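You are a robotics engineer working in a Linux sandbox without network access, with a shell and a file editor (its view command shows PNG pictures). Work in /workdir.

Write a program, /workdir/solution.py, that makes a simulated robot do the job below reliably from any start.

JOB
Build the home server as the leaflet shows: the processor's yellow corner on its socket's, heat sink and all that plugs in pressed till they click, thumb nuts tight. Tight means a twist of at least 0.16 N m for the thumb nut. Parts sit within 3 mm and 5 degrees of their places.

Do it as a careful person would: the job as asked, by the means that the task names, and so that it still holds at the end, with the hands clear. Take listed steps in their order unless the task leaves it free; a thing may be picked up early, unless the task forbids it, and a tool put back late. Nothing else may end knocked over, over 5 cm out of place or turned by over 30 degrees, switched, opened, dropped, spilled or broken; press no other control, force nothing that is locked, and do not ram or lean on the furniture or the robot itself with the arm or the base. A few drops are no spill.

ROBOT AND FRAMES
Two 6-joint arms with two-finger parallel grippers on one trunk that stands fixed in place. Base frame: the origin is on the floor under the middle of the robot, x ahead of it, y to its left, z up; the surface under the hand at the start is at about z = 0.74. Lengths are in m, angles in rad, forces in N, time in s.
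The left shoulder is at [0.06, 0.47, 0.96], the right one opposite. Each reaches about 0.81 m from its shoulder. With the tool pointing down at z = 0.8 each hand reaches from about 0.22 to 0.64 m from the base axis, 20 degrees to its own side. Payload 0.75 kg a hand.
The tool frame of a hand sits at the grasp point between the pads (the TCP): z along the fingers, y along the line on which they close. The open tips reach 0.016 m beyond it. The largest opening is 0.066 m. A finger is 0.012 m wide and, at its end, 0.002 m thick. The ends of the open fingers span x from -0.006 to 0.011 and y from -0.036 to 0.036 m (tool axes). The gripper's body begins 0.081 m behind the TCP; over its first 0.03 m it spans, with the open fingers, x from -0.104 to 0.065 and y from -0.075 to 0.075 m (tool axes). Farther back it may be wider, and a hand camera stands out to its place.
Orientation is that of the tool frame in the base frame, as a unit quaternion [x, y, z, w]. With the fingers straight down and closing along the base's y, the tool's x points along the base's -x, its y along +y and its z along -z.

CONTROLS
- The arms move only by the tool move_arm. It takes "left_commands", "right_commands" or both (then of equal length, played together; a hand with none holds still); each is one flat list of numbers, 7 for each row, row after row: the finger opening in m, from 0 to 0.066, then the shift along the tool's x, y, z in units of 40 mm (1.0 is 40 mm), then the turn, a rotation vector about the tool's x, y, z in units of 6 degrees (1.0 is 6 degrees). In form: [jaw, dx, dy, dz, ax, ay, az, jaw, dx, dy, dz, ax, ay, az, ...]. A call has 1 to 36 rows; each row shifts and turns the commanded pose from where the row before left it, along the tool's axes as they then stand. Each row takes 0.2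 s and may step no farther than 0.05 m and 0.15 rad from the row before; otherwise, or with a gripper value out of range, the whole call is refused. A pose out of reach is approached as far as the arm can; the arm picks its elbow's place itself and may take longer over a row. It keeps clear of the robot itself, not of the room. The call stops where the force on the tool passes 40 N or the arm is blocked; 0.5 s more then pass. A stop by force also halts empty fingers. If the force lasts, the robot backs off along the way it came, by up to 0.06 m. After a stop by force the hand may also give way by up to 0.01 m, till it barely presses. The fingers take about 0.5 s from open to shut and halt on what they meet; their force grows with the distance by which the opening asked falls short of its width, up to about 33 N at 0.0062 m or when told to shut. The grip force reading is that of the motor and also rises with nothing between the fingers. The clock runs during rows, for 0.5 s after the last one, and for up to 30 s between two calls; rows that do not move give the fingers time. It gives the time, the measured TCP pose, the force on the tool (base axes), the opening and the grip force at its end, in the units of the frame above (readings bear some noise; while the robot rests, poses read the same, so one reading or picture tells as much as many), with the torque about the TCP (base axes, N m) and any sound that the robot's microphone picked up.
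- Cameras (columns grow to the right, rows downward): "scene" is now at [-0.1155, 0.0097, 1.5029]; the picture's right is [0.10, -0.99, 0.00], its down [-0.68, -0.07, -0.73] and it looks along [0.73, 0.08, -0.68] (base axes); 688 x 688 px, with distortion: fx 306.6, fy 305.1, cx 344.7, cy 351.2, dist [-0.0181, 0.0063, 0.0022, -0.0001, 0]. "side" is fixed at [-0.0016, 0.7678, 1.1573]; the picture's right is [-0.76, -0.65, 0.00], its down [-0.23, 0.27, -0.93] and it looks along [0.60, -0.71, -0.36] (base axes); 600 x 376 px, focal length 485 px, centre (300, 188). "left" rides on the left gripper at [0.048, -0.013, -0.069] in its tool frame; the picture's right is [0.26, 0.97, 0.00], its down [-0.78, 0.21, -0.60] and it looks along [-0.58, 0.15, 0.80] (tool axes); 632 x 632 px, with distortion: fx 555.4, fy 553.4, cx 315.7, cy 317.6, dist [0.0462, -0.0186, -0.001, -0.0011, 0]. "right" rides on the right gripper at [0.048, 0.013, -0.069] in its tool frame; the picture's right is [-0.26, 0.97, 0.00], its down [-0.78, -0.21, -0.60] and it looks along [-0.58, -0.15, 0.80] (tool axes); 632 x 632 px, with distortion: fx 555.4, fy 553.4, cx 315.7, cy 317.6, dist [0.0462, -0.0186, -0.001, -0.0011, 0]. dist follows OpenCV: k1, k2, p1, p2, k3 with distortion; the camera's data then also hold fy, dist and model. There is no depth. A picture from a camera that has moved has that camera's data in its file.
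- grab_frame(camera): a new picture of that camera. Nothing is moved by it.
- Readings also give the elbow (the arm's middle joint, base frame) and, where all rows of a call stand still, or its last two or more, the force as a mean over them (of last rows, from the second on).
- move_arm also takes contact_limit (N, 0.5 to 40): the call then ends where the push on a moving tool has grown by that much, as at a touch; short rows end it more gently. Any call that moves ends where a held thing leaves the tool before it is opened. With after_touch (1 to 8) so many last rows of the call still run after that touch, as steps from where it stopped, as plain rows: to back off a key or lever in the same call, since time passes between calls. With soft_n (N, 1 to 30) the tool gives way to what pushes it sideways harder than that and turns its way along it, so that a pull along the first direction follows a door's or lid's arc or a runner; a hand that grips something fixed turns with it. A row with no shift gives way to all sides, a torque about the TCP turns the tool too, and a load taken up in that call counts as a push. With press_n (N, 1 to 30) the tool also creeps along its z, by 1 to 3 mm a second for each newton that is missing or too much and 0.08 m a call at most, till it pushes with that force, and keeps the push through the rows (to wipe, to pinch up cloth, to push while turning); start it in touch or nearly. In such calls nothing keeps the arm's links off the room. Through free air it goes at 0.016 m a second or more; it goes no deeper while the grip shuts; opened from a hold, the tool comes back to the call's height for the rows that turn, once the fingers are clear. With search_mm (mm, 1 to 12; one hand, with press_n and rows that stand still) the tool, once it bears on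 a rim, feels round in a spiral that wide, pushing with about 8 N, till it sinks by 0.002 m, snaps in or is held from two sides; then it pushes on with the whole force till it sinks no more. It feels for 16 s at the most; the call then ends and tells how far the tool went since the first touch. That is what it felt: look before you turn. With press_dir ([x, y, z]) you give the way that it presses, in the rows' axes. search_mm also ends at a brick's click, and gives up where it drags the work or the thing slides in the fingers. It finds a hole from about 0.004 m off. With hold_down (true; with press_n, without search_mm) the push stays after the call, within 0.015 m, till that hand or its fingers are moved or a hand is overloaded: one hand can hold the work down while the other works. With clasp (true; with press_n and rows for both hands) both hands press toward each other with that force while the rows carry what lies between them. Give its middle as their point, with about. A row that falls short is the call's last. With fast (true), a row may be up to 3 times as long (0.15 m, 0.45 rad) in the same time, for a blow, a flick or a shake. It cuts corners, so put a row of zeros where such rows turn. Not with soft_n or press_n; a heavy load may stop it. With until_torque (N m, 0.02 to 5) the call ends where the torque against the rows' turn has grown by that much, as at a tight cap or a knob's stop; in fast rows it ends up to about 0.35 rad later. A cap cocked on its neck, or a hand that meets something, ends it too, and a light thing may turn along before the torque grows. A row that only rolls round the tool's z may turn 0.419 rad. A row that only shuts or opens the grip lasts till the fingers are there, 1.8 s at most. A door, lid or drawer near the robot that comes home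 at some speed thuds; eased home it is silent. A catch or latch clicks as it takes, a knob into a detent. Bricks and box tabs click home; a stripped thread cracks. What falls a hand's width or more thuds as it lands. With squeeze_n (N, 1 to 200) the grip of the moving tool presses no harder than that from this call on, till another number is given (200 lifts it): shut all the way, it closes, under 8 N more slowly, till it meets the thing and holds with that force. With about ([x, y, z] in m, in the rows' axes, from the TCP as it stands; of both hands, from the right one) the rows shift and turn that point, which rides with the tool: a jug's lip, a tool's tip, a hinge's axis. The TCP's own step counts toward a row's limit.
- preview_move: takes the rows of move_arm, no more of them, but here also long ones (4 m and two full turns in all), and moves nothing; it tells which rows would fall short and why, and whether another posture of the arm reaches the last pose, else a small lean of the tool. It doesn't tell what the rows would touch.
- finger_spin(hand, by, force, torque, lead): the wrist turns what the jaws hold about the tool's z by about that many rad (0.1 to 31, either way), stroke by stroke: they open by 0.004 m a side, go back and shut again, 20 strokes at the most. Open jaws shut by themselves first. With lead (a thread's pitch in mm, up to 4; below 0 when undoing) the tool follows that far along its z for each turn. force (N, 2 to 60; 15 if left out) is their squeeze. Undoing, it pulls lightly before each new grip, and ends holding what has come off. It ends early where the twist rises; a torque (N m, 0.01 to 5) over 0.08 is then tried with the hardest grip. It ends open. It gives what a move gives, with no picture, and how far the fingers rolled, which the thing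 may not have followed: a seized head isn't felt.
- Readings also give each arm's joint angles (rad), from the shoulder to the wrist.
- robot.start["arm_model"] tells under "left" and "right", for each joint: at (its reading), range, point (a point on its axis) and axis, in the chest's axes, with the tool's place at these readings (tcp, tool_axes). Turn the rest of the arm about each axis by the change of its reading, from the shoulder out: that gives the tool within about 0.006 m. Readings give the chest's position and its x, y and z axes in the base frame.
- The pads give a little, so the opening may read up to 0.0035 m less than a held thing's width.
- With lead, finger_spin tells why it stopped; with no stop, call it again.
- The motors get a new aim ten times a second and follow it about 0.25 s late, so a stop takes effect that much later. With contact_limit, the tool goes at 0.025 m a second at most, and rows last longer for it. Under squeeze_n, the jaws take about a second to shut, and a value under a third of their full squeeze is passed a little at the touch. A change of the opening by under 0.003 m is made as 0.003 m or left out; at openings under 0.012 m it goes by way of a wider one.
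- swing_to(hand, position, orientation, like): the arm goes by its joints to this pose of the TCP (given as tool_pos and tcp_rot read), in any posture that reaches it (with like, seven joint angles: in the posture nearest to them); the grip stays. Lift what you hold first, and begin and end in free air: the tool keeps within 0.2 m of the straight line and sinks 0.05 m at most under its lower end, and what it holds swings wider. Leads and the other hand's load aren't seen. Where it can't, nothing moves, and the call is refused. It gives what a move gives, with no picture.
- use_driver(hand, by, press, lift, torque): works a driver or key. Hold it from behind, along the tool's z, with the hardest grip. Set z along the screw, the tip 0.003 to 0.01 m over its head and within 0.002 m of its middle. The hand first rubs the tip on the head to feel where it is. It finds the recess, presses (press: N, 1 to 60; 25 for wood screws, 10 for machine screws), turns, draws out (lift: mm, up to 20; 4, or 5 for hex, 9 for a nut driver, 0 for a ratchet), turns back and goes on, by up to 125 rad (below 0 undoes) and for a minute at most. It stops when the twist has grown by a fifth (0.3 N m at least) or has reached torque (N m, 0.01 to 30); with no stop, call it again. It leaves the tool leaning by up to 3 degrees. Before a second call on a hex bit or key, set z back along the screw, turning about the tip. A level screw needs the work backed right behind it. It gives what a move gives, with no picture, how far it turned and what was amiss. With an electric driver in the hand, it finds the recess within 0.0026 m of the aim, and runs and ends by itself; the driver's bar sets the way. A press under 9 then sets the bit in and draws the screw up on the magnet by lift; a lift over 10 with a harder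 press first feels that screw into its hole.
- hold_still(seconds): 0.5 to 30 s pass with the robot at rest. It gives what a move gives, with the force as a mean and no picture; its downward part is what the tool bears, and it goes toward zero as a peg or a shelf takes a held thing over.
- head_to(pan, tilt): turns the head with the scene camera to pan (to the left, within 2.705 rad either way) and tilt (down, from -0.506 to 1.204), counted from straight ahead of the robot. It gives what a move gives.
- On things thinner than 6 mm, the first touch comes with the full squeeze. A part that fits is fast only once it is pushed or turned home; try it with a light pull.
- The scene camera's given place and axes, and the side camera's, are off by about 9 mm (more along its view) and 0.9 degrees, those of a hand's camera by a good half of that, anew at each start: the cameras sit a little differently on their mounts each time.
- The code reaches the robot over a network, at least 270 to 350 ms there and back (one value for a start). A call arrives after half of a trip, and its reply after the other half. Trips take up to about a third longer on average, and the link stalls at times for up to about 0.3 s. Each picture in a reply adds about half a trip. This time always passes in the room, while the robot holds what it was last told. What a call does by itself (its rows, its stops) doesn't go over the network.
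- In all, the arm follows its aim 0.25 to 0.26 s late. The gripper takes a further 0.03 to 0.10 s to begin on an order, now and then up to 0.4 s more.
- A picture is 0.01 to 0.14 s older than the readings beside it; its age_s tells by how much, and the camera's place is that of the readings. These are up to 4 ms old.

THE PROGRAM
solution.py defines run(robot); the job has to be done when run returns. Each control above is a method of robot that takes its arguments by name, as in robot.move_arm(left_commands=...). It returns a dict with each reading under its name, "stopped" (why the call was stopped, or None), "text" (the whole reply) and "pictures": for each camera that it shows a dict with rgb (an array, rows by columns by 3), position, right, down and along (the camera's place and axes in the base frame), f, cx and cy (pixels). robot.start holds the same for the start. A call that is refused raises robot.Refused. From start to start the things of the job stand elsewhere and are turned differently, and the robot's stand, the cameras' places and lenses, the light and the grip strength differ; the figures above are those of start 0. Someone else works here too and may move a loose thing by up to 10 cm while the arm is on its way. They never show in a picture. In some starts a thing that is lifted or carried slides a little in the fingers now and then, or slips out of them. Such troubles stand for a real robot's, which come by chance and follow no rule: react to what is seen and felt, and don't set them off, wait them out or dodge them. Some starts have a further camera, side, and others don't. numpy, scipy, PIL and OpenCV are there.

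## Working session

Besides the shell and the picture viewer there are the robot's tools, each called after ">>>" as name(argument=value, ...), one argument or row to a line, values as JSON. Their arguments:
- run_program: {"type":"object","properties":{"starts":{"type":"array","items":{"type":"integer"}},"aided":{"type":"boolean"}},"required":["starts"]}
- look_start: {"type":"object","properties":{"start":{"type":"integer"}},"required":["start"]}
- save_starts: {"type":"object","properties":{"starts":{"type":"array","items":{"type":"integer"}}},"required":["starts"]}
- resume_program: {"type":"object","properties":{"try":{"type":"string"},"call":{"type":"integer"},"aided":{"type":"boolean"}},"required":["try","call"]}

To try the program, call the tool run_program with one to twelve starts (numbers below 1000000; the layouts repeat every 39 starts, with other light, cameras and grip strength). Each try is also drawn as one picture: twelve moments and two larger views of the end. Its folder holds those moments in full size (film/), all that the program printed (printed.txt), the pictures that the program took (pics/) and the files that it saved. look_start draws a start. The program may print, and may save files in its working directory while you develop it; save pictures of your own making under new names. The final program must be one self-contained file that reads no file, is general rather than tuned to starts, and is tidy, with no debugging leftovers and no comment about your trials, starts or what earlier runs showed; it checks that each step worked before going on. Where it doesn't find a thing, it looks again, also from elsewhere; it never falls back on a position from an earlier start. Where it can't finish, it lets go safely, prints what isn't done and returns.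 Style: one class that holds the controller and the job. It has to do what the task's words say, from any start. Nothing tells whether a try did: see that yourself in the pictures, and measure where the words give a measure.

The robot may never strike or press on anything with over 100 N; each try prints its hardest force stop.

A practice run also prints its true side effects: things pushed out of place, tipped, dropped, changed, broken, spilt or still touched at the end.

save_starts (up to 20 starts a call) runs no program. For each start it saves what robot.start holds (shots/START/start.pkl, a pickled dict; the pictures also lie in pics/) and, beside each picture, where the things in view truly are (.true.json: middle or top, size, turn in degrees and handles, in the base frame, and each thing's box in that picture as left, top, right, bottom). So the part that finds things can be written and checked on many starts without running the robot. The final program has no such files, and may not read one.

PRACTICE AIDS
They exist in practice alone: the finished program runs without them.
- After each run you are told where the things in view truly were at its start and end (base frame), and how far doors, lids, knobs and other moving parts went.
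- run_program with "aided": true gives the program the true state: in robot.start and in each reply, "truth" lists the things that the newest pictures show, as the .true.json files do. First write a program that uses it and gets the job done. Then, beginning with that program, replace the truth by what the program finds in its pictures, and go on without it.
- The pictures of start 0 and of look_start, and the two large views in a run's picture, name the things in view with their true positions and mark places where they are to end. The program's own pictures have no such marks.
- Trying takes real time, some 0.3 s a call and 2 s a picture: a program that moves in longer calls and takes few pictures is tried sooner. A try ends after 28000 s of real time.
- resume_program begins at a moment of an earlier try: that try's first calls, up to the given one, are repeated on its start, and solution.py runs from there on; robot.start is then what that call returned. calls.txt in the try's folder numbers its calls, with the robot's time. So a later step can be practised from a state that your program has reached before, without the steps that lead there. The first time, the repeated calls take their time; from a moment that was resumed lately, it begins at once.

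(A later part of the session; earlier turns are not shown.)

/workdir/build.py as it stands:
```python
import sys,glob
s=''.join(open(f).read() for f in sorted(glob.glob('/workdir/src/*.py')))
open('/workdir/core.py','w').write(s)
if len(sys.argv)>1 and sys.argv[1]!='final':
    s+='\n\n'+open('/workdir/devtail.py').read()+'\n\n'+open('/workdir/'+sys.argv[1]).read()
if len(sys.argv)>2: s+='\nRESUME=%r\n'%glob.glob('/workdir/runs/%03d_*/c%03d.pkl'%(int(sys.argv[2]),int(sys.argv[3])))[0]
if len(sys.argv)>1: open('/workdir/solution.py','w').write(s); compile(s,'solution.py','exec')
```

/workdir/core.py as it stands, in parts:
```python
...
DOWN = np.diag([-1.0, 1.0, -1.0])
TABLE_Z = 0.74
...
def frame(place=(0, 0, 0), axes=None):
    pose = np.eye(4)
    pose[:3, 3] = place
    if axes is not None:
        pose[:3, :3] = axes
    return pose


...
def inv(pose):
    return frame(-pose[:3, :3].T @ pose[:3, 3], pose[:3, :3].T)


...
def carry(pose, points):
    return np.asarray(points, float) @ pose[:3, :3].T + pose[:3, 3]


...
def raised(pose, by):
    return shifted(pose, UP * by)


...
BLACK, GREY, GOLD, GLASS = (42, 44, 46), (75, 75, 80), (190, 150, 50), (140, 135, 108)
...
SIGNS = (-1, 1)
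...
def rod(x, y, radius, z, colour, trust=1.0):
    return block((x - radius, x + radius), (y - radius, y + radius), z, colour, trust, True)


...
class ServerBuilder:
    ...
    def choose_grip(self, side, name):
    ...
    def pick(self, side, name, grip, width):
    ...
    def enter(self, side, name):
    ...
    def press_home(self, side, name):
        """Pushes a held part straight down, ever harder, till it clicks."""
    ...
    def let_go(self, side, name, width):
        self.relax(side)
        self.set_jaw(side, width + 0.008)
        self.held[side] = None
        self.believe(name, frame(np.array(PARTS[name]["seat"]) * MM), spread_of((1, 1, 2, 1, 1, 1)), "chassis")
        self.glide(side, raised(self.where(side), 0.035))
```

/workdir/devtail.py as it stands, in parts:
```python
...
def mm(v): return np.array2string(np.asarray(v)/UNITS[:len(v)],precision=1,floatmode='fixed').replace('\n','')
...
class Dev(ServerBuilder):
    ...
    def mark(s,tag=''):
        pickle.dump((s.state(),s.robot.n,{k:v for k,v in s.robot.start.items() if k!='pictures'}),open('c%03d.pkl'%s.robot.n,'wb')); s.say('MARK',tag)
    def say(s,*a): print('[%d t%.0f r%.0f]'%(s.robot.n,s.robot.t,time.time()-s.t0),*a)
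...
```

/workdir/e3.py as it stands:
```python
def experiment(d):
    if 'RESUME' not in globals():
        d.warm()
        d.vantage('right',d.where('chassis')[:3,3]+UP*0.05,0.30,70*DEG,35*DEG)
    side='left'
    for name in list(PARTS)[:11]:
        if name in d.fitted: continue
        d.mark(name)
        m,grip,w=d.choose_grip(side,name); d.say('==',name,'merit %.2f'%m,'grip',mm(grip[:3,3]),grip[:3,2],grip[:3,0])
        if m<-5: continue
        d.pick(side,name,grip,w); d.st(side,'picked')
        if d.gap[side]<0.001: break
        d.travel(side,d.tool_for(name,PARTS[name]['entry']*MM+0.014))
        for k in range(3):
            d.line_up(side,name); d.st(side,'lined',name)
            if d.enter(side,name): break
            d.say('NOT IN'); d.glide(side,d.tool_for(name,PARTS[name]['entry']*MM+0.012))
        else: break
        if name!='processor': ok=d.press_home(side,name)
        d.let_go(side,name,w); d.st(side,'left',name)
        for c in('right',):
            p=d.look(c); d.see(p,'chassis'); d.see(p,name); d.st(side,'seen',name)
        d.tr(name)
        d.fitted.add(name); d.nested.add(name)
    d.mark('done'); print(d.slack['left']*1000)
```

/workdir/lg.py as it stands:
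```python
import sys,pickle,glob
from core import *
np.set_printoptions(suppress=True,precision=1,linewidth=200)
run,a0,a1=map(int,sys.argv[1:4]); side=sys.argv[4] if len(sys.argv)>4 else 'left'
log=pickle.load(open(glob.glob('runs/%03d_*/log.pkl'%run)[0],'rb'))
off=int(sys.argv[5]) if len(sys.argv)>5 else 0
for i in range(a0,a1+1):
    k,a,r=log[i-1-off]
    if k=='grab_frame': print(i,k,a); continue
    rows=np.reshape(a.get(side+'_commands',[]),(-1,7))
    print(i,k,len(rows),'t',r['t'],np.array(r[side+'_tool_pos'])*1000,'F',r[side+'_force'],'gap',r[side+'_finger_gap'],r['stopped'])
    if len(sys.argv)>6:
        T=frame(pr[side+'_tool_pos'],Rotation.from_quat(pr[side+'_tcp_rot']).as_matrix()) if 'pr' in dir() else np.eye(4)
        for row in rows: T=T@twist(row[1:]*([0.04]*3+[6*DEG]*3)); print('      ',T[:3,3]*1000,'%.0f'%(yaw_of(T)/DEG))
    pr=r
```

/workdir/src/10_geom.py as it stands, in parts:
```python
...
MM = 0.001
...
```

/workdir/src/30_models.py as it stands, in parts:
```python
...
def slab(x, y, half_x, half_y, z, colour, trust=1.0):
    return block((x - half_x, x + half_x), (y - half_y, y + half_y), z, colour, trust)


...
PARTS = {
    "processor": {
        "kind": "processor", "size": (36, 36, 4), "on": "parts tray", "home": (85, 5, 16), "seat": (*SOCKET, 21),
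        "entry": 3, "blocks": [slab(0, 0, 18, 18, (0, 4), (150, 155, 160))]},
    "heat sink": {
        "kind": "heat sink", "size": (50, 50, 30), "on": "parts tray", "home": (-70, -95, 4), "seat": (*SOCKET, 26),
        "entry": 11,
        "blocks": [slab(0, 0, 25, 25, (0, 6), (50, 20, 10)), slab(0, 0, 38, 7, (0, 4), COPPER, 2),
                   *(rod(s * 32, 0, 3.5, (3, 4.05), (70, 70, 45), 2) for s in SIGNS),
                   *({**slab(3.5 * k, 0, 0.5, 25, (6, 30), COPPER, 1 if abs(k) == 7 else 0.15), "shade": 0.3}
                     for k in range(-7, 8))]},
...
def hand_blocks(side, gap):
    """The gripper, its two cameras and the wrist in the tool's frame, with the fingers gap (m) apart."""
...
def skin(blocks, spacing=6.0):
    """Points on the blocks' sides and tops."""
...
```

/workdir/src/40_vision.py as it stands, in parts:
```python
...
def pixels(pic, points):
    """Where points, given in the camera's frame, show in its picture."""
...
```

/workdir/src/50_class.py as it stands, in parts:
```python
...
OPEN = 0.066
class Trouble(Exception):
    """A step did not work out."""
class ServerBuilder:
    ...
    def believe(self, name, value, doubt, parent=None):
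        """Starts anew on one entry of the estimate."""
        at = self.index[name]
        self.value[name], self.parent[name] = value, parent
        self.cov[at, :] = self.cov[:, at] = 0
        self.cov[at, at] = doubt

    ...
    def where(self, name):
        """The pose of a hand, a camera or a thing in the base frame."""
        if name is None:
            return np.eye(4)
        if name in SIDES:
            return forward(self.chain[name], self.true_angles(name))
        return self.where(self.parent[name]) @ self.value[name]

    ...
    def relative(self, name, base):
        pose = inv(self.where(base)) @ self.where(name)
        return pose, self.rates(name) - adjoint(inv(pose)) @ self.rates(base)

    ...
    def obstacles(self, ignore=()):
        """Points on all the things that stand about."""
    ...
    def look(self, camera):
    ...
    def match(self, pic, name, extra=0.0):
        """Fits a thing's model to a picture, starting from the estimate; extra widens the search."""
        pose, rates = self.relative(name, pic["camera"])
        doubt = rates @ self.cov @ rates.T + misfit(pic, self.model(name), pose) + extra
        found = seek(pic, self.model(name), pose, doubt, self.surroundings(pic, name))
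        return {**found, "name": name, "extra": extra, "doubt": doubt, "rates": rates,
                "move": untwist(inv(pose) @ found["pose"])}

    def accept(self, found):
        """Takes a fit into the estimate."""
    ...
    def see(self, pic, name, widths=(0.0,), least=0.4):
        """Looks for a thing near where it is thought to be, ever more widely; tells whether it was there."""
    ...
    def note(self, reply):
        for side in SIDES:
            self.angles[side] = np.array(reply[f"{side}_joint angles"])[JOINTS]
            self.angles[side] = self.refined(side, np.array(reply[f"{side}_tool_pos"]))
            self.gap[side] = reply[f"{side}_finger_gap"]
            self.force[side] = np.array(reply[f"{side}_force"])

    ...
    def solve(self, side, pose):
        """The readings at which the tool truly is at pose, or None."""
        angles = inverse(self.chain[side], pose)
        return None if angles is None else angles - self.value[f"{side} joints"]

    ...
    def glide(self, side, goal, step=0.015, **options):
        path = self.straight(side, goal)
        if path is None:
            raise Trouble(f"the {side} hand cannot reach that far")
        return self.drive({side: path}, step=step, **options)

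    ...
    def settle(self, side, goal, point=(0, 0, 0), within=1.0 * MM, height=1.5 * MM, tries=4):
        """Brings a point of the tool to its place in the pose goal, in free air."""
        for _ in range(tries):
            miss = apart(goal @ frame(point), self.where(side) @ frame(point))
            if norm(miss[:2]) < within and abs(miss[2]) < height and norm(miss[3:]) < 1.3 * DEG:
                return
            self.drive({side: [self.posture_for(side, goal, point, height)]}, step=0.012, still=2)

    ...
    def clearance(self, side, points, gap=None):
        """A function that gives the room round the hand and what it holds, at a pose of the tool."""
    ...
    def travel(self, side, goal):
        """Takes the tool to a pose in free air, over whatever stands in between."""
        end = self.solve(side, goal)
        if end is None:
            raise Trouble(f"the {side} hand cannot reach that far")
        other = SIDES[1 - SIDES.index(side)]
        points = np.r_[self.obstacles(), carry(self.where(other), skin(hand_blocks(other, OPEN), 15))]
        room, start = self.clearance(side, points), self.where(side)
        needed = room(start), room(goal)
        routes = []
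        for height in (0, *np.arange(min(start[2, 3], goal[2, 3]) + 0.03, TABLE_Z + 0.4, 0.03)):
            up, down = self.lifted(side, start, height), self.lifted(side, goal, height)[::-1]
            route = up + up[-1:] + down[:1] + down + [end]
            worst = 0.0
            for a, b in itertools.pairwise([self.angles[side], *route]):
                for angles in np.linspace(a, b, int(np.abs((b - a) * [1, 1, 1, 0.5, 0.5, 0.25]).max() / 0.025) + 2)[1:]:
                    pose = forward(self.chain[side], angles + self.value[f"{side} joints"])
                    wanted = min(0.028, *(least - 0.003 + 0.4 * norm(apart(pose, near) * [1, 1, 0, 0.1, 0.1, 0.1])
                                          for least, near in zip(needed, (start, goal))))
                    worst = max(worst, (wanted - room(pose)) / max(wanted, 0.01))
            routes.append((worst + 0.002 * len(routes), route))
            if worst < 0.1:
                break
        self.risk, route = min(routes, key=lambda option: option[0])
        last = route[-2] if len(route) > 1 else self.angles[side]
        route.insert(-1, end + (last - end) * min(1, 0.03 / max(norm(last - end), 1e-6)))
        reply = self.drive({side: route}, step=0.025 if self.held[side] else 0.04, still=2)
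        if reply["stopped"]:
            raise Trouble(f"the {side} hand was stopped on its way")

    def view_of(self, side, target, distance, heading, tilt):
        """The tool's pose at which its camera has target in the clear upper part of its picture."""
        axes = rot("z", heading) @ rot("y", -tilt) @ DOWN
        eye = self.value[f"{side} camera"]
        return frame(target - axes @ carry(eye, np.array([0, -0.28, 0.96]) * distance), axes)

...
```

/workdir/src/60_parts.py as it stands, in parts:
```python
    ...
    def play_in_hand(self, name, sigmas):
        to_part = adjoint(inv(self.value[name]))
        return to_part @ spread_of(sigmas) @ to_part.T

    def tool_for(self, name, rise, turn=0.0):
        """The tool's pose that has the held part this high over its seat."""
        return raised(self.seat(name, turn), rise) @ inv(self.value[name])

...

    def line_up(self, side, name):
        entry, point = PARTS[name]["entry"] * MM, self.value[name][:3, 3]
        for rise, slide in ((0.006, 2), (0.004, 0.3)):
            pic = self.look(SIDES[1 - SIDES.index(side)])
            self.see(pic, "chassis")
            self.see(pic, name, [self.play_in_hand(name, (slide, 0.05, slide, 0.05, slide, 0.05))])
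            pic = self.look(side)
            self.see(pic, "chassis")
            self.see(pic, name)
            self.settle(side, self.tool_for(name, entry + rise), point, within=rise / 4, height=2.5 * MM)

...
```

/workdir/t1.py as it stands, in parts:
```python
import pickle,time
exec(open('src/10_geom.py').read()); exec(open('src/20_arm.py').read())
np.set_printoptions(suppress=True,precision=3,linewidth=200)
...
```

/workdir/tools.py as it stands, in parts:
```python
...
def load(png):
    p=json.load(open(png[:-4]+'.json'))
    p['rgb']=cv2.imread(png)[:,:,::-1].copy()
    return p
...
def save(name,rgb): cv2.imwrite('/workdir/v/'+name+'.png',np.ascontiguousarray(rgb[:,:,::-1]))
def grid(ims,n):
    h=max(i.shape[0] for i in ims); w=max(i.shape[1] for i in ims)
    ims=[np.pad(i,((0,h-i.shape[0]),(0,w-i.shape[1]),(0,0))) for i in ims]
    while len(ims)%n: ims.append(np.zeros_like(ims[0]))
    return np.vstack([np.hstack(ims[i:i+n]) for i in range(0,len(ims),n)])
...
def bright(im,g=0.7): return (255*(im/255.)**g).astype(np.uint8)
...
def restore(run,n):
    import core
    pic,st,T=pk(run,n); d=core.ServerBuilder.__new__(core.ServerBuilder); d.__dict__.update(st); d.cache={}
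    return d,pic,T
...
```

View /workdir/v/a.png

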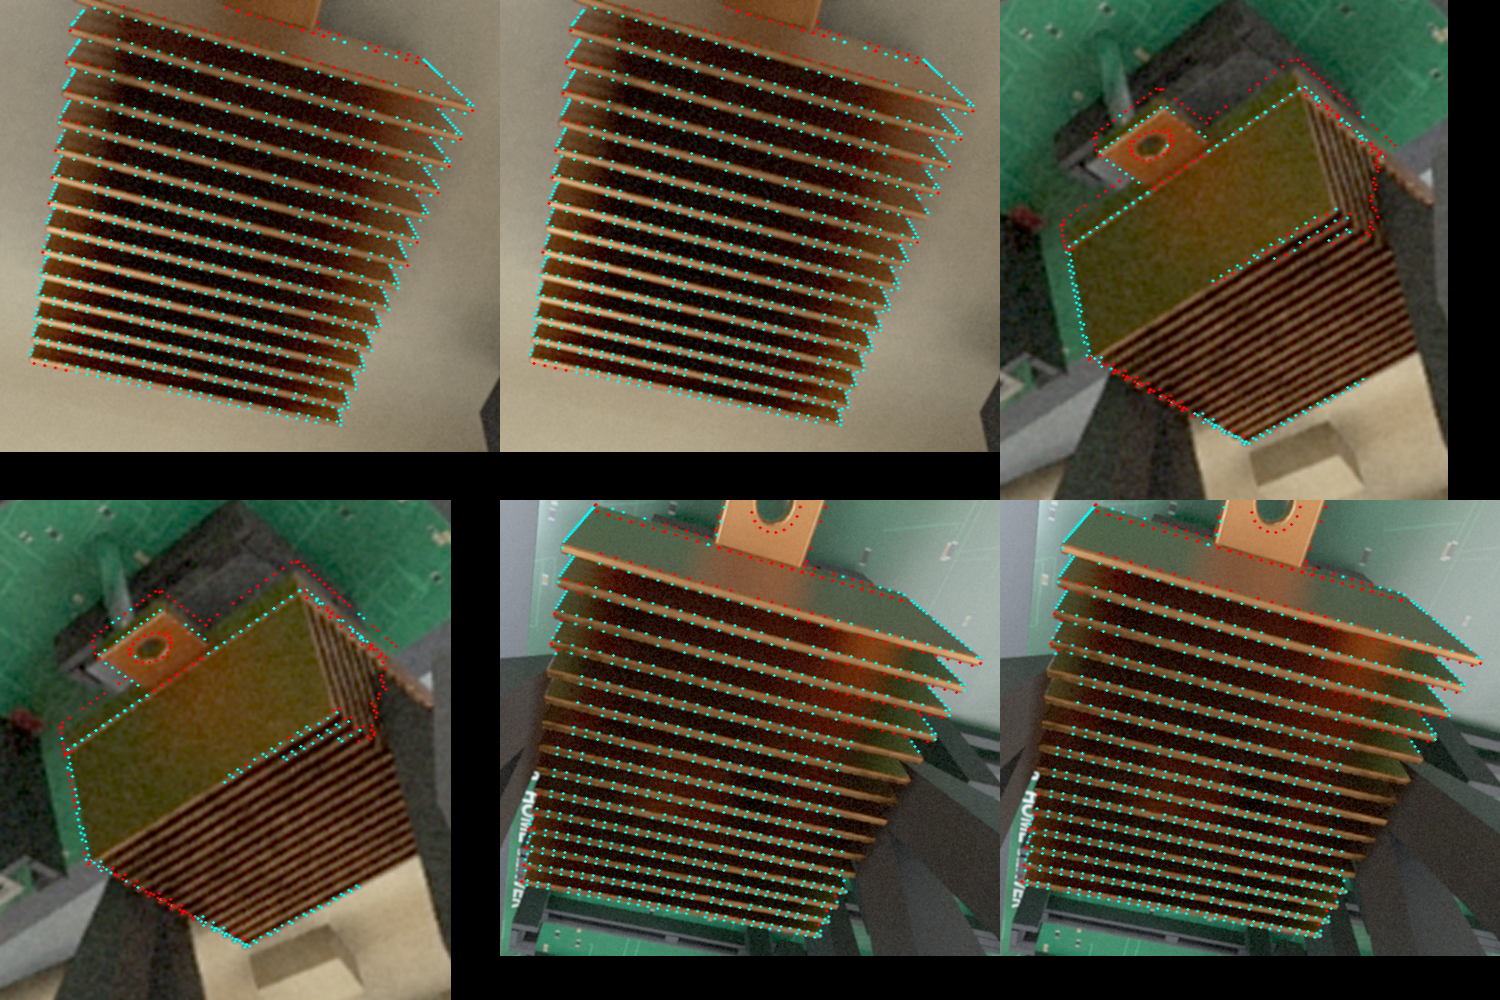

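```bash
cd /workdir; cat >> tools.py <<'E'
def wire(p,blocks,pose,k=4,g=0.6,m=15,size=None,color=(0,255,255)):
    import core, itertools
    segs=[]
    for b in blocks:
        if b['round']:
            c=(b['low']+b['high'])/2; r=(b['high']-b['low'])[0]/2; a=np.linspace(0,2*np.pi,25)
            for z in (b['low'][2],b['high'][2]): segs.append(np.c_[c[0]+r*np.cos(a),c[1]+r*np.sin(a),np.full(25,z)])
        else:
            C=np.array(list(itertools.product(*zip(b['low'],b['high']))))
            segs+=[np.linspace(C[i],C[j],5) for i in range(8) for j in range(i) if bin(i^j).count('1')==1]
    U=[core.pixels(p,core.carry(pose,s/1000)) for s in segs]; A=np.concatenate(U); h,w=p['rgb'].shape[:2]
    a=np.clip(A.min(0)-m,0,[w-40,h-40]).astype(int); b=np.clip(A.max(0)+m,a+30,[w,h]).astype(int)
    if size: k=size/(b-a).max()
    im=cv2.resize(bright(p['rgb'][a[1]:b[1],a[0]:b[0]],g),None,fx=k,fy=k,interpolation=cv2.INTER_CUBIC); raw=im.copy()
    for u in U: cv2.polylines(im,[(((u-a+0.5)*k-0.5)*16).astype(np.int32)],False,color,1,cv2.LINE_AA,4)
    return im,raw
E
cat > t2.py <<'E'
from tools import *; from core import *; import time
np.set_printoptions(suppress=True,precision=1,linewidth=200)
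d,p,T=restore(13,17); d.see(p,'chassis')
B=[slab(0,0,25,25,(0,30),GREY),slab(0,0,38,7,(0,4),GREY)]+[rod(s*32,0,3.5,(4,4),GREY) for s in SIGNS]
a=wire(p,B,d.relative('heat sink',p['camera'])[0],size=700)
print([t for t in T if 'heat' in t['name']])
print(d.where('heat sink')@[0,0,0.015,1]*1000, d.where('chassis')[:3,3]*1000,[t for t in T if 'chassis' in t['name']])
save('a',grid(a,2))
E
python3 t2.py
```

```text
[{'name': 'heat sink', 'centre': [0.39, 0.12, 0.798], 'size': [0.076, 0.05, 0.03], 'yaw': -79.0, 'tilt': 1, 'foot_top_z': [0.782, 0.814]}]
[ 387.6  122.8  796.4 1000. ] [441.1  82.1 739.4] [{'name': 'server chassis', 'centre': [0.443, 0.079, 0.81], 'size': [0.23, 0.19, 0.14], 'yaw': -78.0, 'tilt': 0, 'foot_top_z': [0.74, 0.88]}]
```

View /workdir/v/a.png

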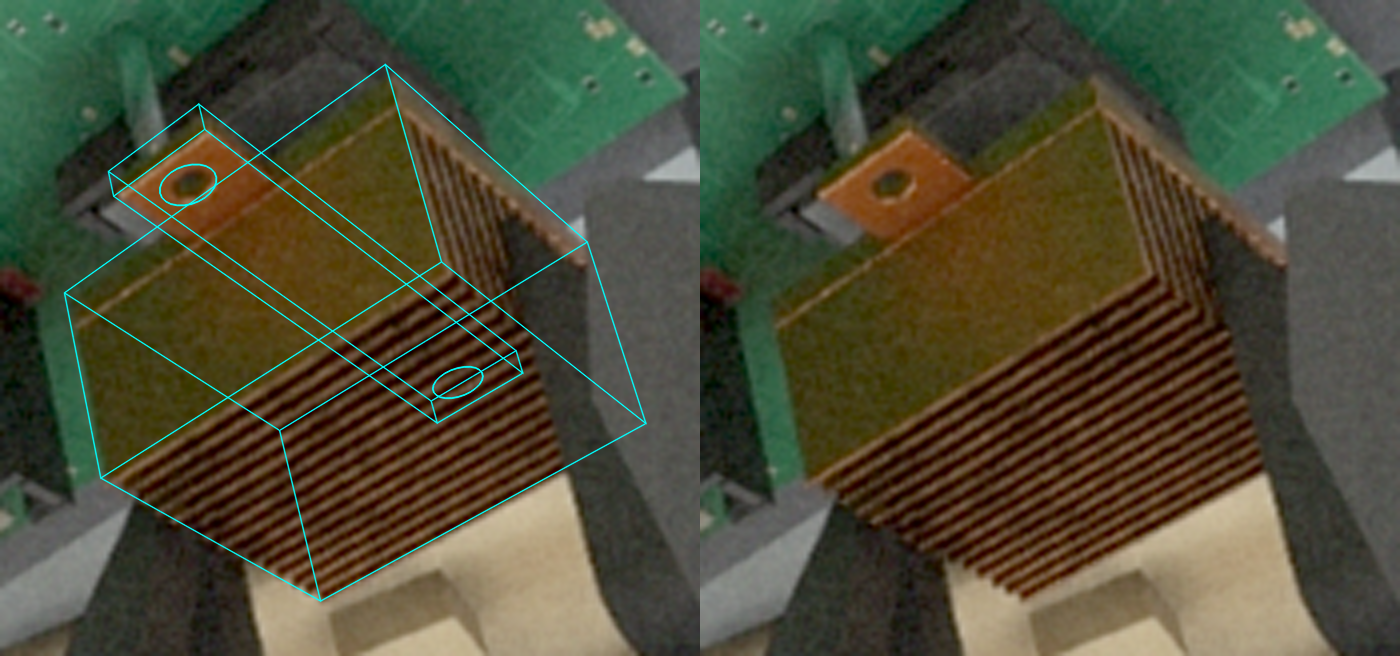

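```bash
cd /workdir; cat > ed.py <<'E'
def sub(f,a,b,n=1):
    f=f if '.' in f else {'g':'src/10_geom.py','a':'src/20_arm.py','m':'src/30_models.py','v':'src/40_vision.py','c':'src/50_class.py','p':'src/60_parts.py'}[f]
    s=open(f).read(); assert s.count(a)>=1,(f,a); assert n==0 or s.count(a)==1,('many',a); open(f,'w').write(s.replace(a,b))
def redef(f,name,new):
    """replace the function/method called name"""
    import re
    f=f if '.' in f else {'g':'src/10_geom.py','a':'src/20_arm.py','m':'src/30_models.py','v':'src/40_vision.py','c':'src/50_class.py','p':'src/60_parts.py'}[f]
    L=open(f).read().split('\n'); i=[k for k,l in enumerate(L) if re.match(r'\s*def %s\('%name,l)]; assert len(i)==1,(name,i); i=i[0]
    ind=len(L[i])-len(L[i].lstrip()); j=i+1
    while j<len(L) and (not L[j].strip() or len(L[j])-len(L[j].lstrip())>ind): j+=1
    while not L[j-1].strip(): j-=1
    L[i:j]=new.strip('\n').split('\n') if new.strip() else []
    if not new.strip():
        while i<len(L)-1 and not L[i].strip(): del L[i]
    open(f,'w').write('\n'.join(L))
E
python3 - <<'E'
from ed import *
sub('m','slab(0, 0, 25, 25, (0, 6), (50, 20, 10))','slab(0, 0, 25, 25, (0, 5), (60, 36, 18))')
sub('m','rod(s * 32, 0, 3.5, (3, 4.05)','rod(s * 32, 0, 2.8, (3, 4.05)')
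sub('m','0.5, 25, (6, 30)','0.5, 25, (5, 30)')
redef('c','see','''
    def see(self, pic, name, widths=(0.0,), least=0.4, enough=0.6):
        """Looks for a thing near where it is thought to be, ever more widely; tells whether it was there."""
        best = None
        for extra in widths:
            found = self.match(pic, name, extra)
            if found["count"] >= 12 and found["share"] >= (least if best is None else best["share"] + 0.08):
                best = found
                if found["share"] >= enough:
                    break
        if best is not None:
            self.accept(best)
        return best is not None
''')
redef('p','line_up','''
    def line_up(self, side, name):
        entry, point = PARTS[name]["entry"] * MM, self.value[name][:3, 3]
        for rise in (0.006, 0.004):
            pic = self.look(side)
            self.see(pic, "chassis")
            self.see(pic, name, [self.play_in_hand(name, (s, 0.05, s, 0.05, s, 0.05)) for s in (0.3, 3)], enough=1)
            self.settle(side, self.tool_for(name, entry + rise), point, within=rise / 4, height=2.5 * MM)
''')
sub('e3.py',"d.st(side,'lined',name)\n","d.st(side,'lined',name)\n            p=d.look('right'); d.see(p,'chassis'); d.match(p,name,d.play_in_hand(name,(1,.3,1,.3,1,.3)))\n")
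sub('e3.py',"d.see(p,name); d.st(side,'seen',name)","d.match(p,name)")
E
python3 build.py e3.py
```

```text
(no output)
```

>>> run_program(
  starts=[7],
  aided=true,
)

```text
start 7: the program ran to its end; ended at 274 s after 123 calls; force stops 0; side effects: server controller is still touched; server chassis is still touched; picture: runs/014_start7/film.png
truly, at the start (base frame, m): server chassis middle [0.443, 0.079, 0.81], turned -78.0 degrees; processor middle [0.429, 0.278, 0.758], turned -91.0 degrees; spacer tube middle [0.551, -0.117, 0.803], turned -88.0 degrees; spacer tube middle [0.553, -0.177, 0.803], turned -88.0 degrees; spacer tube middle [0.554, -0.237, 0.803], turned -88.0 degrees; spacer tube middle [0.556, -0.297, 0.803], turned -88.0 degrees; clear cover middle [0.405, -0.211, 0.771], turned -88.0 degrees; heat sink middle [0.331, 0.435, 0.759], turned -91.0 degrees; memory module middle [0.431, 0.458, 0.762], turned -91.0 degrees; memory module middle [0.431, 0.418, 0.762], turned -91.0 degrees; boot stick middle [0.524, 0.277, 0.765], turned -91.0 degrees; network card middle [0.43, 0.378, 0.775], turned -91.0 degrees; controller card middle [0.429, 0.338, 0.777], turned -91.0 degrees; red drive middle [0.525, 0.377, 0.797], turned -91.0 degrees; yellow drive middle [0.526, 0.457, 0.797], turned -91.0 degrees; blue drive middle [0.524, 0.337, 0.797], turned -91.0 degrees
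truly, at the end (base frame, m): server chassis middle [0.464, 0.035, 0.81], turned -104.0 degrees; processor middle [0.438, 0.095, 0.763], turned -104.0 degrees; spacer tube middle [0.549, -0.14, 0.803], turned -91.0 degrees; spacer tube middle [0.548, -0.2, 0.803], turned -90.0 degrees; spacer tube middle [0.548, -0.26, 0.803], turned -91.0 degrees; spacer tube middle [0.547, -0.32, 0.803], turned -90.0 degrees; clear cover middle [0.4, -0.227, 0.771], turned -91.0 degrees; heat sink middle [0.438, 0.096, 0.781], turned -104.0 degrees; memory module middle [0.424, 0.037, 0.774], turned -104.0 degrees; memory module middle [0.417, 0.011, 0.774], turned -104.0 degrees; boot stick middle [0.523, 0.277, 0.765], turned -91.0 degrees; network card middle [0.43, 0.378, 0.775], turned -91.0 degrees; controller card middle [0.576, 0.145, 0.815], turned -73.0 degrees; red drive middle [0.525, 0.377, 0.797], turned -91.0 degrees; yellow drive middle [0.526, 0.457, 0.797], turned -91.0 degrees; blue drive middle [0.524, 0.337, 0.797], turned -91.0 degrees
5] M [0.15, 0.13, -0.01] [-0.0  0.2  8.6 -0.2  0.3 -0.4]
[109 t243 r140]  bear [-0. -0. -4.] F [-1.5  2.4  7.6] M [-0.13, -0.19, 0.05] [-0.1 -0.2  6.1 -0.1  0.3 -0.0]
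[110 t244 r141]  bear [ -0.  -0. -10.] F [-6.5  7.9 13.4] M [-0.07, 0.01, 0.03] [ 0.0 -0.1  3.9 -0.2  0.3 -0.0]
   !call 111 move_arm None {'heard': 'snap'}
[111 t246 r142]  bear [ -0.  -0. -18.] F [ 4.5 -4.7 19.8] M [0.08, 0.46, 0.01] [-0.2  0.4  1.4 -0.2  0.3  0.0]
[114 t251 r144] left F [-0.6  0.8 -5.5] gap 12.7 [0.0 0.0 0.0 0.0 0.0 0.0]
[115 t251 r145]  pic 29 right chassis share 0.65 count 192 move [ 0.4  0.1  0.1  0.0 -0.1 -0.1] sd [0.1 0.1 0.2 0.1 0.1 0.0]
[115 t251 r145]  pic 29 right second memory module share 0.82 count 101 move [ 0.7 -0.7  2.0 -0.7  0.4  0.4] sd [0.5 0.6 0.8 0.4 0.3 0.3]
   truth memory module [0.405, 0.063, 0.774] -78.0 0 in chassis [  7.7 -40.5  34.0]
   truth memory module [0.411, 0.036, 0.774] -78.0 0 in chassis [ 35.4 -40.2  34.0]
[115 t251 r145] MARK controller card
[115 t251 r146] == controller card merit 1.05 grip [ -0.0 -10.4  59.2] [ 0.   0.3 -1. ] [-0.  -1.  -0.3]
[116 t259 r149]  TRAVEL risk 0.29
[117 t259 r150]  pic 30 left  parts tray share 0.69 count 183 move [-0.8 -0.3  0.1  0.0  0.1 -0.0] sd [0.1 0.1 0.1 0.0 0.0 0.0]
[117 t259 r150]  pic 30 left  controller card share 0.75 count 59 move [-0.0 -0.6  1.2 -0.2  0.1 -0.0] sd [0.3 0.4 0.4 0.2 0.2 0.1]
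[118 t261 r151]  settle 1 [ -3.0  -4.2 -16.5  -0.1   0.4  -0.4] -> [-1.6 -0.0 -0.9  1.0 -0.3  0.1]
[120 t264 r152]  settle 1 [ 0.2  2.6 -0.3  0.3 -0.1  0.6] -> [ 0.7  1.3 -0.0 -0.5 -0.0  0.0]
[122 t268 r154] picked F [-0.2 -0.1 -8.4] gap 3.8 
   !call 123 move_arm stopped in row 16 (left hand): the arm was blocked (hand on something outside); the commanded pose is now the  {'stopped in row 16 (left hand)': 'the arm was blocked (hand on something outside); the commanded pose is now the measured one'}
Traceback (most recent call last):
  File "solution.py", line 1238, in run
    try: experiment(d)
         ~~~~~~~~~~^^^
  File "solution.py", line 1276, in experiment
    d.travel(side,d.tool_for(name,PARTS[name]['entry']*MM+0.014))
    ~~~~~~~~^^^^^^^^^^^^^^^^^^^^^^^^^^^^^^^^^^^^^^^^^^^^^^^^^^^^^
  File "solution.py", line 1217, in travel
    t=time.time(); r=super().travel(side,goal)
                     ~~~~~~~~~~~~~~^^^^^^^^^^^
  File "solution.py", line 1036, in travel
    raise Trouble(f"the {side} hand was stopped on its way")
<run_path>.Trouble: the left hand was stopped on its way
[123 t274 r159] end
```

```bash
cd /workdir; sed -n '/MARK processor/,$p' runs/014_start7/printed.txt | grep -v ' chassis share\|tray share' | cut -c1-175 | head -75; python3 lg.py 14 122 123 left 0 v
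```

```text
[31 t78 r35] MARK processor
[31 t78 r36] == processor merit -1.18 grip [ 3.0  0.0 16.0] [ 0.  0. -1.] [-1.  0.  0.]
[33 t83 r38]  pic 10 left  processor share 0.71 count 79 move [ 0.0  0.1 -0.2  0.2  0.4 -0.0] sd [0.1 0.0 0.2 0.3 0.2 0.1]
[34 t85 r39]  settle 1 [  4.7  -3.1 -10.6  -0.2  -0.5  -0.6] -> [ 1.1 -0.5  1.6  0.5  0.4  0.3]
[36 t88 r40]  settle 1 [-0.0 -0.7 -2.4  0.1  0.1  0.3] -> [-0.9  0.3 -0.4  0.3  0.1  0.1]
[38 t92 r42] picked F [-1.1  0.9 -6.5] gap 34.8 
[40 t98 r46]  pic 11 left  processor share 0.81 count 61 move [ 0.4 -0.2  1.3  0.3 -0.6 -0.6] sd [0.1 0.1 0.1 0.3 0.2 0.1]
[40 t98 r46]  pic 11 left  processor share 0.81 count 61 move [ 0.4 -0.3  1.4  0.1 -0.5 -0.6] sd [0.1 0.1 0.1 0.3 0.2 0.1]
[41 t100 r47]  settle 1 [ 1.4  1.2 -5.3  0.5 -0.1  0.7] -> [-0.8  0.5 -1.5  0.4  0.5  0.1]
[42 t100 r48]  pic 12 left  processor share 0.86 count 66 move [-0.0 -0.0  0.1  0.3  0.1  0.0] sd [0.1 0.0 0.1 0.3 0.2 0.1]
[42 t100 r48]  pic 12 left  processor share 0.86 count 66 move [-0.0 -0.0  0.0  0.5  0.1  0.0] sd [0.1 0.0 0.1 0.3 0.2 0.1]
[43 t103 r49]  settle 1 [-0.5  0.9 -3.6  0.3  0.6  0.2] -> [-0.2  0.4 -0.3  0.2  0.5  0.1]
[43 t103 r49] lined F [ 2.5 -2.   3.8] gap 34.8 [ 0.5  0.3  7.2  0.5 -0.3 -0.1]
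[44 t103 r51]  pic 13 right processor share 0.80 count 58 move [ 0.5  0.2 -0.2  0.5  0.6  0.3] sd [1.5 0.8 1.4 0.6 0.5 0.4]
[45 t106 r52]  bear [0. 0. 0.] F [-5.   6.3  8.6] M [0.07, -0.07, -0.03] [-1.0 -0.3  1.8  0.3  0.2 -0.2]
[48 t110 r54] left F [-0.1  1.5 -7.1] gap 43.7 [0.0 0.0 0.0 0.0 0.0 0.0]
[49 t110 r55]  pic 14 right processor share 0.89 count 96 move [-0.3 -0.2  0.4 -0.1  0.1 -0.0] sd [1.2 0.6 1.1 0.5 0.4 0.4]
   truth processor [0.393, 0.122, 0.763] -78.0 0 in chassis [-52.5 -40.0  23.0]
[49 t110 r55] MARK heat sink
[49 t110 r55] == heat sink merit 0.87 grip [ 3.0  0.0 28.0] [ 0.  0. -1.] [-1.  0.  0.]
[51 t117 r59]  pic 15 left  heat sink share 0.78 count 188 move [-0.1 -0.2 -0.1 -0.3  0.1 -0.1] sd [0.1 0.1 0.1 0.2 0.1 0.1]
[52 t120 r59]  settle 1 [ -2.1  -1.1 -17.1  -0.3   0.7  -0.3] -> [ 1.0 -1.1 -0.7 -0.3 -0.8 -0.3]
[54 t123 r60]  settle 1 [-1.5 -0.8  0.3  0.1  0.2 -0.0] -> [-0.8  0.6  0.3  0.5  0.1  0.2]
[56 t127 r63] picked F [ -1.7  -0.1 -10.8] gap 49.7 
[58 t135 r68]  pic 16 left  heat sink share 0.70 count 209 move [-0.5 -0.1  0.4 -0.3  0.1 -0.2] sd [0.0 0.1 0.0 0.1 0.1 0.1]
[58 t135 r69]  pic 16 left  heat sink share 0.71 count 212 move [-0.5 -0.1  0.4 -0.3  0.1 -0.2] sd [0.0 0.1 0.0 0.1 0.1 0.1]
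[60 t140 r71]  settle 2 [ 4.7  0.2 -2.4 -0.4 -0.9  0.4] -> [ 0.7  0.1  2.4 -0.4  0.2 -0.2]
[61 t140 r72]  pic 17 left  heat sink share 0.72 count 213 move [ 0.0  0.0  0.0 -0.0 -0.0 -0.0] sd [0.0 0.0 0.0 0.1 0.1 0.1]
[61 t140 r72]  pic 17 left  heat sink share 0.72 count 212 move [ 0.0 -0.0  0.0 -0.1 -0.0 -0.0] sd [0.0 0.0 0.0 0.1 0.1 0.1]
[61 t140 r72]  settle 0 [ 0.5  0.4  0.5 -0.4  0.3 -0.2] -> [ 0.5  0.4  0.5 -0.4  0.3 -0.2]
[61 t140 r73] lined F [-2.6  3.1  0.7] gap 49.7 [ 0.1 -0.4 14.5  0.4  0.3  0.2]
[62 t140 r74]  pic 18 right heat sink share 0.64 count 164 move [ 2.9 -1.6  1.9  0.3  0.0  0.1] sd [0.5 0.3 0.4 0.3 0.2 0.3]
[63 t144 r75]  bear [0. 0. 0.] F [-3.6  5.1  6. ] M [-0.04, 0.11, -0.1] [ 0.6  0.5 10.8  0.6  0.2  0.0]
[64 t146 r76]  bear [-0. -0. -4.] F [0.3 1.  1.5] M [0.05, 0.16, -0.08] [-0.5 -0.1  5.3  0.4  0.6  0.1]
[65 t147 r77]  bear [ -0.  -0. -10.] F [ 2.7 -2.1  8.1] M [0.06, 0.25, -0.06] [-0.4 -0.3  0.8  0.4  0.6  0.1]
[66 t149 r78]  bear [ -0.  -0. -18.] F [-0.1  0.4 20.5] M [0.37, 0.22, 0.0] [-0.2  0.1 -0.0  0.4  0.5  0.0]
   !call 67 move_arm None {'heard': 'snap'}
[67 t150 r78]  bear [ -0.  -0. -25.] F [ 4.3 -3.2 27.3] M [0.34, 0.44, 0.0] [-0.2  0.6 -1.0  0.4  0.4  0.3]
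[70 t155 r81] left F [-0.8  1.7 -6.6] gap 57.5 [0.0 0.0 0.0 0.0 0.0 0.0]
[71 t155 r82]  pic 19 right heat sink share 0.65 count 168 move [ 2.9 -1.6  1.6 -0.4 -0.5  0.3] sd [0.5 0.3 0.4 0.4 0.2 0.3]
   truth heat sink [0.393, 0.122, 0.781] -78.0 0 in chassis [-52.5 -40.0  41.0]
[71 t155 r82] MARK first memory module
[71 t155 r84] == first memory module merit 1.60 grip [ 0.0  3.0 34.0] [ 0.  0. -1.] [-0. -1.  0.]
[73 t164 r88]  pic 20 left  first memory module share 0.53 count 41 move [-0.1  0.0 -0.2 -0.1  0.3  0.5] sd [0.1 0.2 0.3 0.2 0.2 0.1]
[74 t167 r88]  settle 1 [ -2.8  -1.5 -15.3  -0.2   0.1   0.3] -> [ 1.5 -0.8  0.4  0.2 -0.2 -0.1]
[75 t168 r89]  settle 0 [ 0.7 -0.5 -0.3  0.1  0.4  0.2] -> [ 0.7 -0.5 -0.3  0.1  0.4  0.2]
[77 t172 r91] picked F [-0.8  0.  -7.8] gap 3.8 
[79 t184 r98]  TRAVEL risk 0.19
[80 t184 r100]  pic 21 left  first memory module share 0.72 count 48 move [ 0.3 -0.6  2.0 -1.1  0.2 -0.0] sd [0.1 0.3 0.4 0.5 0.1 0.2]
[80 t184 r100]  pic 21 left  first memory module share 0.70 count 47 move [ 0.2 -0.8  1.9 -1.3  0.2  0.0] sd [0.1 0.3 0.5 0.6 0.2 0.2]
[81 t187 r101]  settle 1 [ 2.1  1.0 -5.2  0.1 -1.5  0.3] -> [-1.1  1.0 -1.1  0.3 -0.5 -0.1]
[82 t187 r103]  pic 22 left  first memory module share 0.70 count 47 move [ 0.0  0.1  0.1  0.2  0.1 -0.0] sd [0.1 0.2 0.4 0.4 0.1 0.2]
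[82 t187 r103]  pic 22 left  first memory module share 0.70 count 47 move [0.0 0.2 0.1 0.3 0.0 0.0] sd [0.1 0.2 0.5 0.4 0.1 0.2]
[86 t194 r106]  settle 4 [-0.8  1.3 -3.2  0.2 -0.4 -0.1] -> [-0.3 -0.2  3.1 -0.2 -0.5 -0.2]
[86 t194 r106] lined F [ 0.4 -0.7  2.2] gap 3.8 [-0.3  0.1 11.4 -0.4  0.3  0.2]
[87 t194 r107]  pic 23 right first memory module share 0.56 count 59 move [ 0.7 -0.3 -0.9  0.4 -0.4  0.2] sd [0.6 0.4 0.8 0.4 0.3 0.3]
[88 t196 r108]  bear [0. 0. 0.] F [ 7.1 -7.5  5.5] M [0.24, 0.21, 0.1] [-0.2  0.3  6.1 -0.1 -0.2  0.1]
[89 t198 r109]  bear [ -0.  -0. -10.] F [ 5.1 -4.5 13.1] M [0.19, 0.1, -0.04] [ 0.1  0.2  4.2  0.1 -0.5  0.1]
   !call 90 move_arm None {'heard': 'snap'}
[90 t200 r110]  bear [ -0.  -0. -18.] F [ 5.8 -5.2 19.8] M [0.01, 0.13, -0.11] [ 0.1  0.4  1.7  0.2 -0.7  0.1]
[93 t204 r113] left F [-1.   0.7 -6.3] gap 12.7 [0.0 0.0 0.0 0.0 0.0 0.0]
[94 t204 r114]  pic 24 right first memory module share 0.71 count 104 move [ 1.2 -0.9  2.1 -0.9 -0.4  0.8] sd [0.6 0.6 0.8 0.4 0.4 0.4]
   truth memory module [0.405, 0.063, 0.774] -78.0 0 in chassis [  7.7 -40.5  34.0]
   truth memory module [0.431, 0.418, 0.762] -91.0 0 in chassis [-334.1   58.7   22.0]
[94 t204 r114] MARK second memory module
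[94 t204 r116] == second memory module merit 0.95 grip [ 0.0  3.0 34.0] [ 0.  0. -1.] [-0. -1.  0.]
[96 t214 r120]  pic 25 left  second memory module share 0.49 count 48 move [-0.1 -0.2 -0.0 -0.2  0.6  0.4] sd [0.1 0.2 0.3 0.2 0.1 0.1]
[97 t216 r121]  settle 1 [  0.4  -0.5 -16.2   0.3   0.6   0.7] -> [ 0.9 -1.2  1.7  0.1 -0.1  0.2]
[99 t219 r122]  settle 1 [-1.9  0.3 -0.4  0.0  0.4 -0.0] -> [-0.2  0.1 -0.3 -0.0 -0.1 -0.0]
[101 t223 r124] picked F [-1.3  0.3 -6.8] gap 3.8 
[104 t234 r132]  pic 26 left  second memory module share 0.61 count 40 move [ 0.0 -1.1  1.2 -1.7  0.1  0.3] sd [0.1 0.3 0.5 0.5 0.1 0.2]
[104 t234 r133]  pic 26 left  second memory module share 0.61 count 40 move [-0.0 -1.2  0.9 -1.9  0.0  0.4] sd [0.1 0.3 0.6 0.6 0.1 0.2]
[105 t237 r134]  settle 1 [ 4.6  1.8 -4.8  0.2 -2.2 -0.3] -> [-0.3 -0.4  1.1 -0.0 -0.5  0.2]
[106 t237 r135]  pic 27 left  second memory module share 0.58 count 37 move [ 0.2  0.0  0.9  0.3  0.1 -0.2] sd [0.1 0.3 0.4 0.5 0.1 0.2]
[106 t237 r136]  pic 27 left  second memory module share 0.57 count 36 move [ 0.1 -1.5  0.4 -1.9  0.2  0.2] sd [0.1 0.8 0.6 1.2 0.1 0.2]
122 move_arm 8 t 268.1 [415.8 334.5 831.8] F [-0.2, -0.1, -8.4] gap 0.0038 None
       [-4.7 -0.7 -5.9] -0
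       [ -9.2  -1.4 -12. ] -0
       [-13.7  -2.  -18.1] -0
       [-14.9  -2.1 -22.6] -0
       [-16.1  -2.2 -27.2] -0
       [-17.4  -2.1 -31.7] -0
       [-18.7  -2.  -36.3] -0
       [-18.7  -2.  -36.3] -0
123 move_arm 20 t 273.5 [565.5 135.5 841.6] F [17.6, -12.9, -2.8] gap 0.0038 stopped in row 16 (left hand): the arm was blocked (hand on something outside); the commanded pose is now the measured one
       [433.2 316.7 833.9] -179
       [449.1 298.2 835.7] -178
       [463.4 279.  837.1] -178
       [476.1 259.4 838.3] -177
       [487.  239.4 839.1] -176
       [496.3 219.1 839.6] -176
       [503.8 198.7 839.9] -175
       [509.5 178.3 839.8] -174
       [513.4 158.1 839.4] -173
       [515.5 138.1 838.8] -173
       [515.8 118.5 837.9] -172
       [514.4  99.5 836.8] -171
       [511.2  81.1 835.4] -170
       [506.3  63.5 833.8] -169
       [499.7  46.8 831.9] -168
       [491.6  31.2 829.9] -167
       [481.9  16.6 827.7] -166
       [479.4  13.4 827.4] -166
       [479.4  13.4 827.4] -166
       [479.4  13.4 827.4] -166
```

View /workdir/runs/014_start7/film.png

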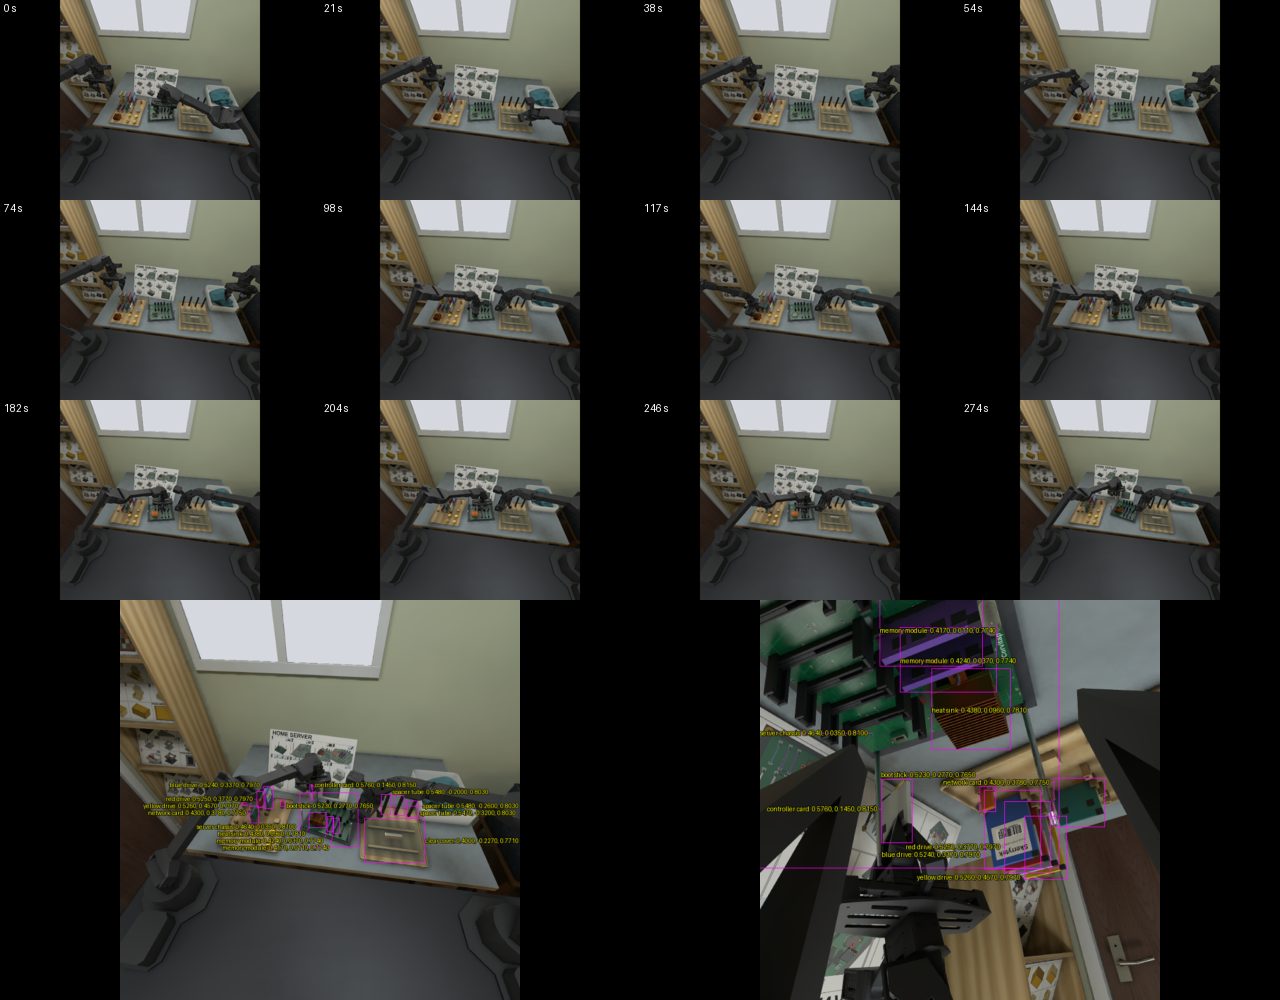

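```bash
cd /workdir; cat > t2.py <<'E'
from tools import *; from core import *; import time,pickle
np.set_printoptions(suppress=True,precision=1,linewidth=200)
d,p,T=restore(14,30); d.see(p,'parts tray'); name='controller card'; side='left'
m,grip,w=d.choose_grip(side,name)
log=pickle.load(open('runs/014_start7/log.pkl','rb')); d.note(log[121][2]); d.jaw[side]=0
d.believe(name,inv(grip),np.eye(6)*1e-6,side); d.held[side]=name; d.nested.discard(name)
goal=d.tool_for(name,0.0285); print(goal[:3,3],d.where('right')[:3,3])
for pts in (d.obstacles(),carry(d.where('right'), skin(hand_blocks('right', OPEN), 15))):
    room=d.clearance(side,pts); print('room',[round(room(raised(goal,h))*1000) for h in (0,0.03,0.06,0.09,0.12)])
d.drive=lambda *a,**k:{'stopped':None}
d.travel(side,goal); print(d.risk)
d.angles['right']=d.solve('right',frame((0.36,-0.36,1.05),DOWN)); d.travel(side,goal); print(d.risk)
E
python3 build.py; python3 t2.py
```

```text
[0.5 0.  0.8] [ 0.4 -0.   0.9]
room [10, 27, 27, 27, 30]
room [2, -7, 1, 9, 16]
1.2777402156165667
0.008
```

```bash
cd /workdir; python3 - <<'E'
from ed import *
sub('c','''        last = route[-2] if''','''        if self.risk > 0.85:
            raise Trouble(f"the {side} hand has no clear way")
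        last = route[-2] if''')
sub('c','''    def view_of(self''','''    def park(self, side):
        self.travel(side, frame((0.36, 0.36 if side == "left" else -0.36, TABLE_Z + 0.31), DOWN))

    def view_of(self''')
E
cat > e3.py <<'E'
def experiment(d):
    if 'RESUME' not in globals(): d.warm()
    side='left'; d.park('right')
    for name in list(PARTS)[:11]:
        if name in d.fitted: continue
        d.mark(name)
        m,grip,w=d.choose_grip(side,name); d.say('==',name,'merit %.2f'%m,'grip',mm(grip[:3,3]),grip[:3,2],grip[:3,0])
        if m<-5: continue
        d.pick(side,name,grip,w); d.st(side,'picked')
        if d.gap[side]<0.001: break
        d.travel(side,d.tool_for(name,PARTS[name]['entry']*MM+0.014))
        for k in range(3):
            d.line_up(side,name); d.st(side,'lined',name); d.tr(name)
            if d.enter(side,name): break
            d.say('NOT IN'); d.glide(side,d.tool_for(name,PARTS[name]['entry']*MM+0.012))
        else: break
        if name!='processor': ok=d.press_home(side,name)
        d.let_go(side,name,w); d.st(side,'left',name)
        p=d.look(side); d.see(p,'chassis'); d.match(p,name)
        d.tr(name)
        d.fitted.add(name); d.nested.add(name)
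    d.mark('done'); print(d.slack['left']*1000)
E
python3 build.py e3.py 14 115
```

```text
(no output)
```

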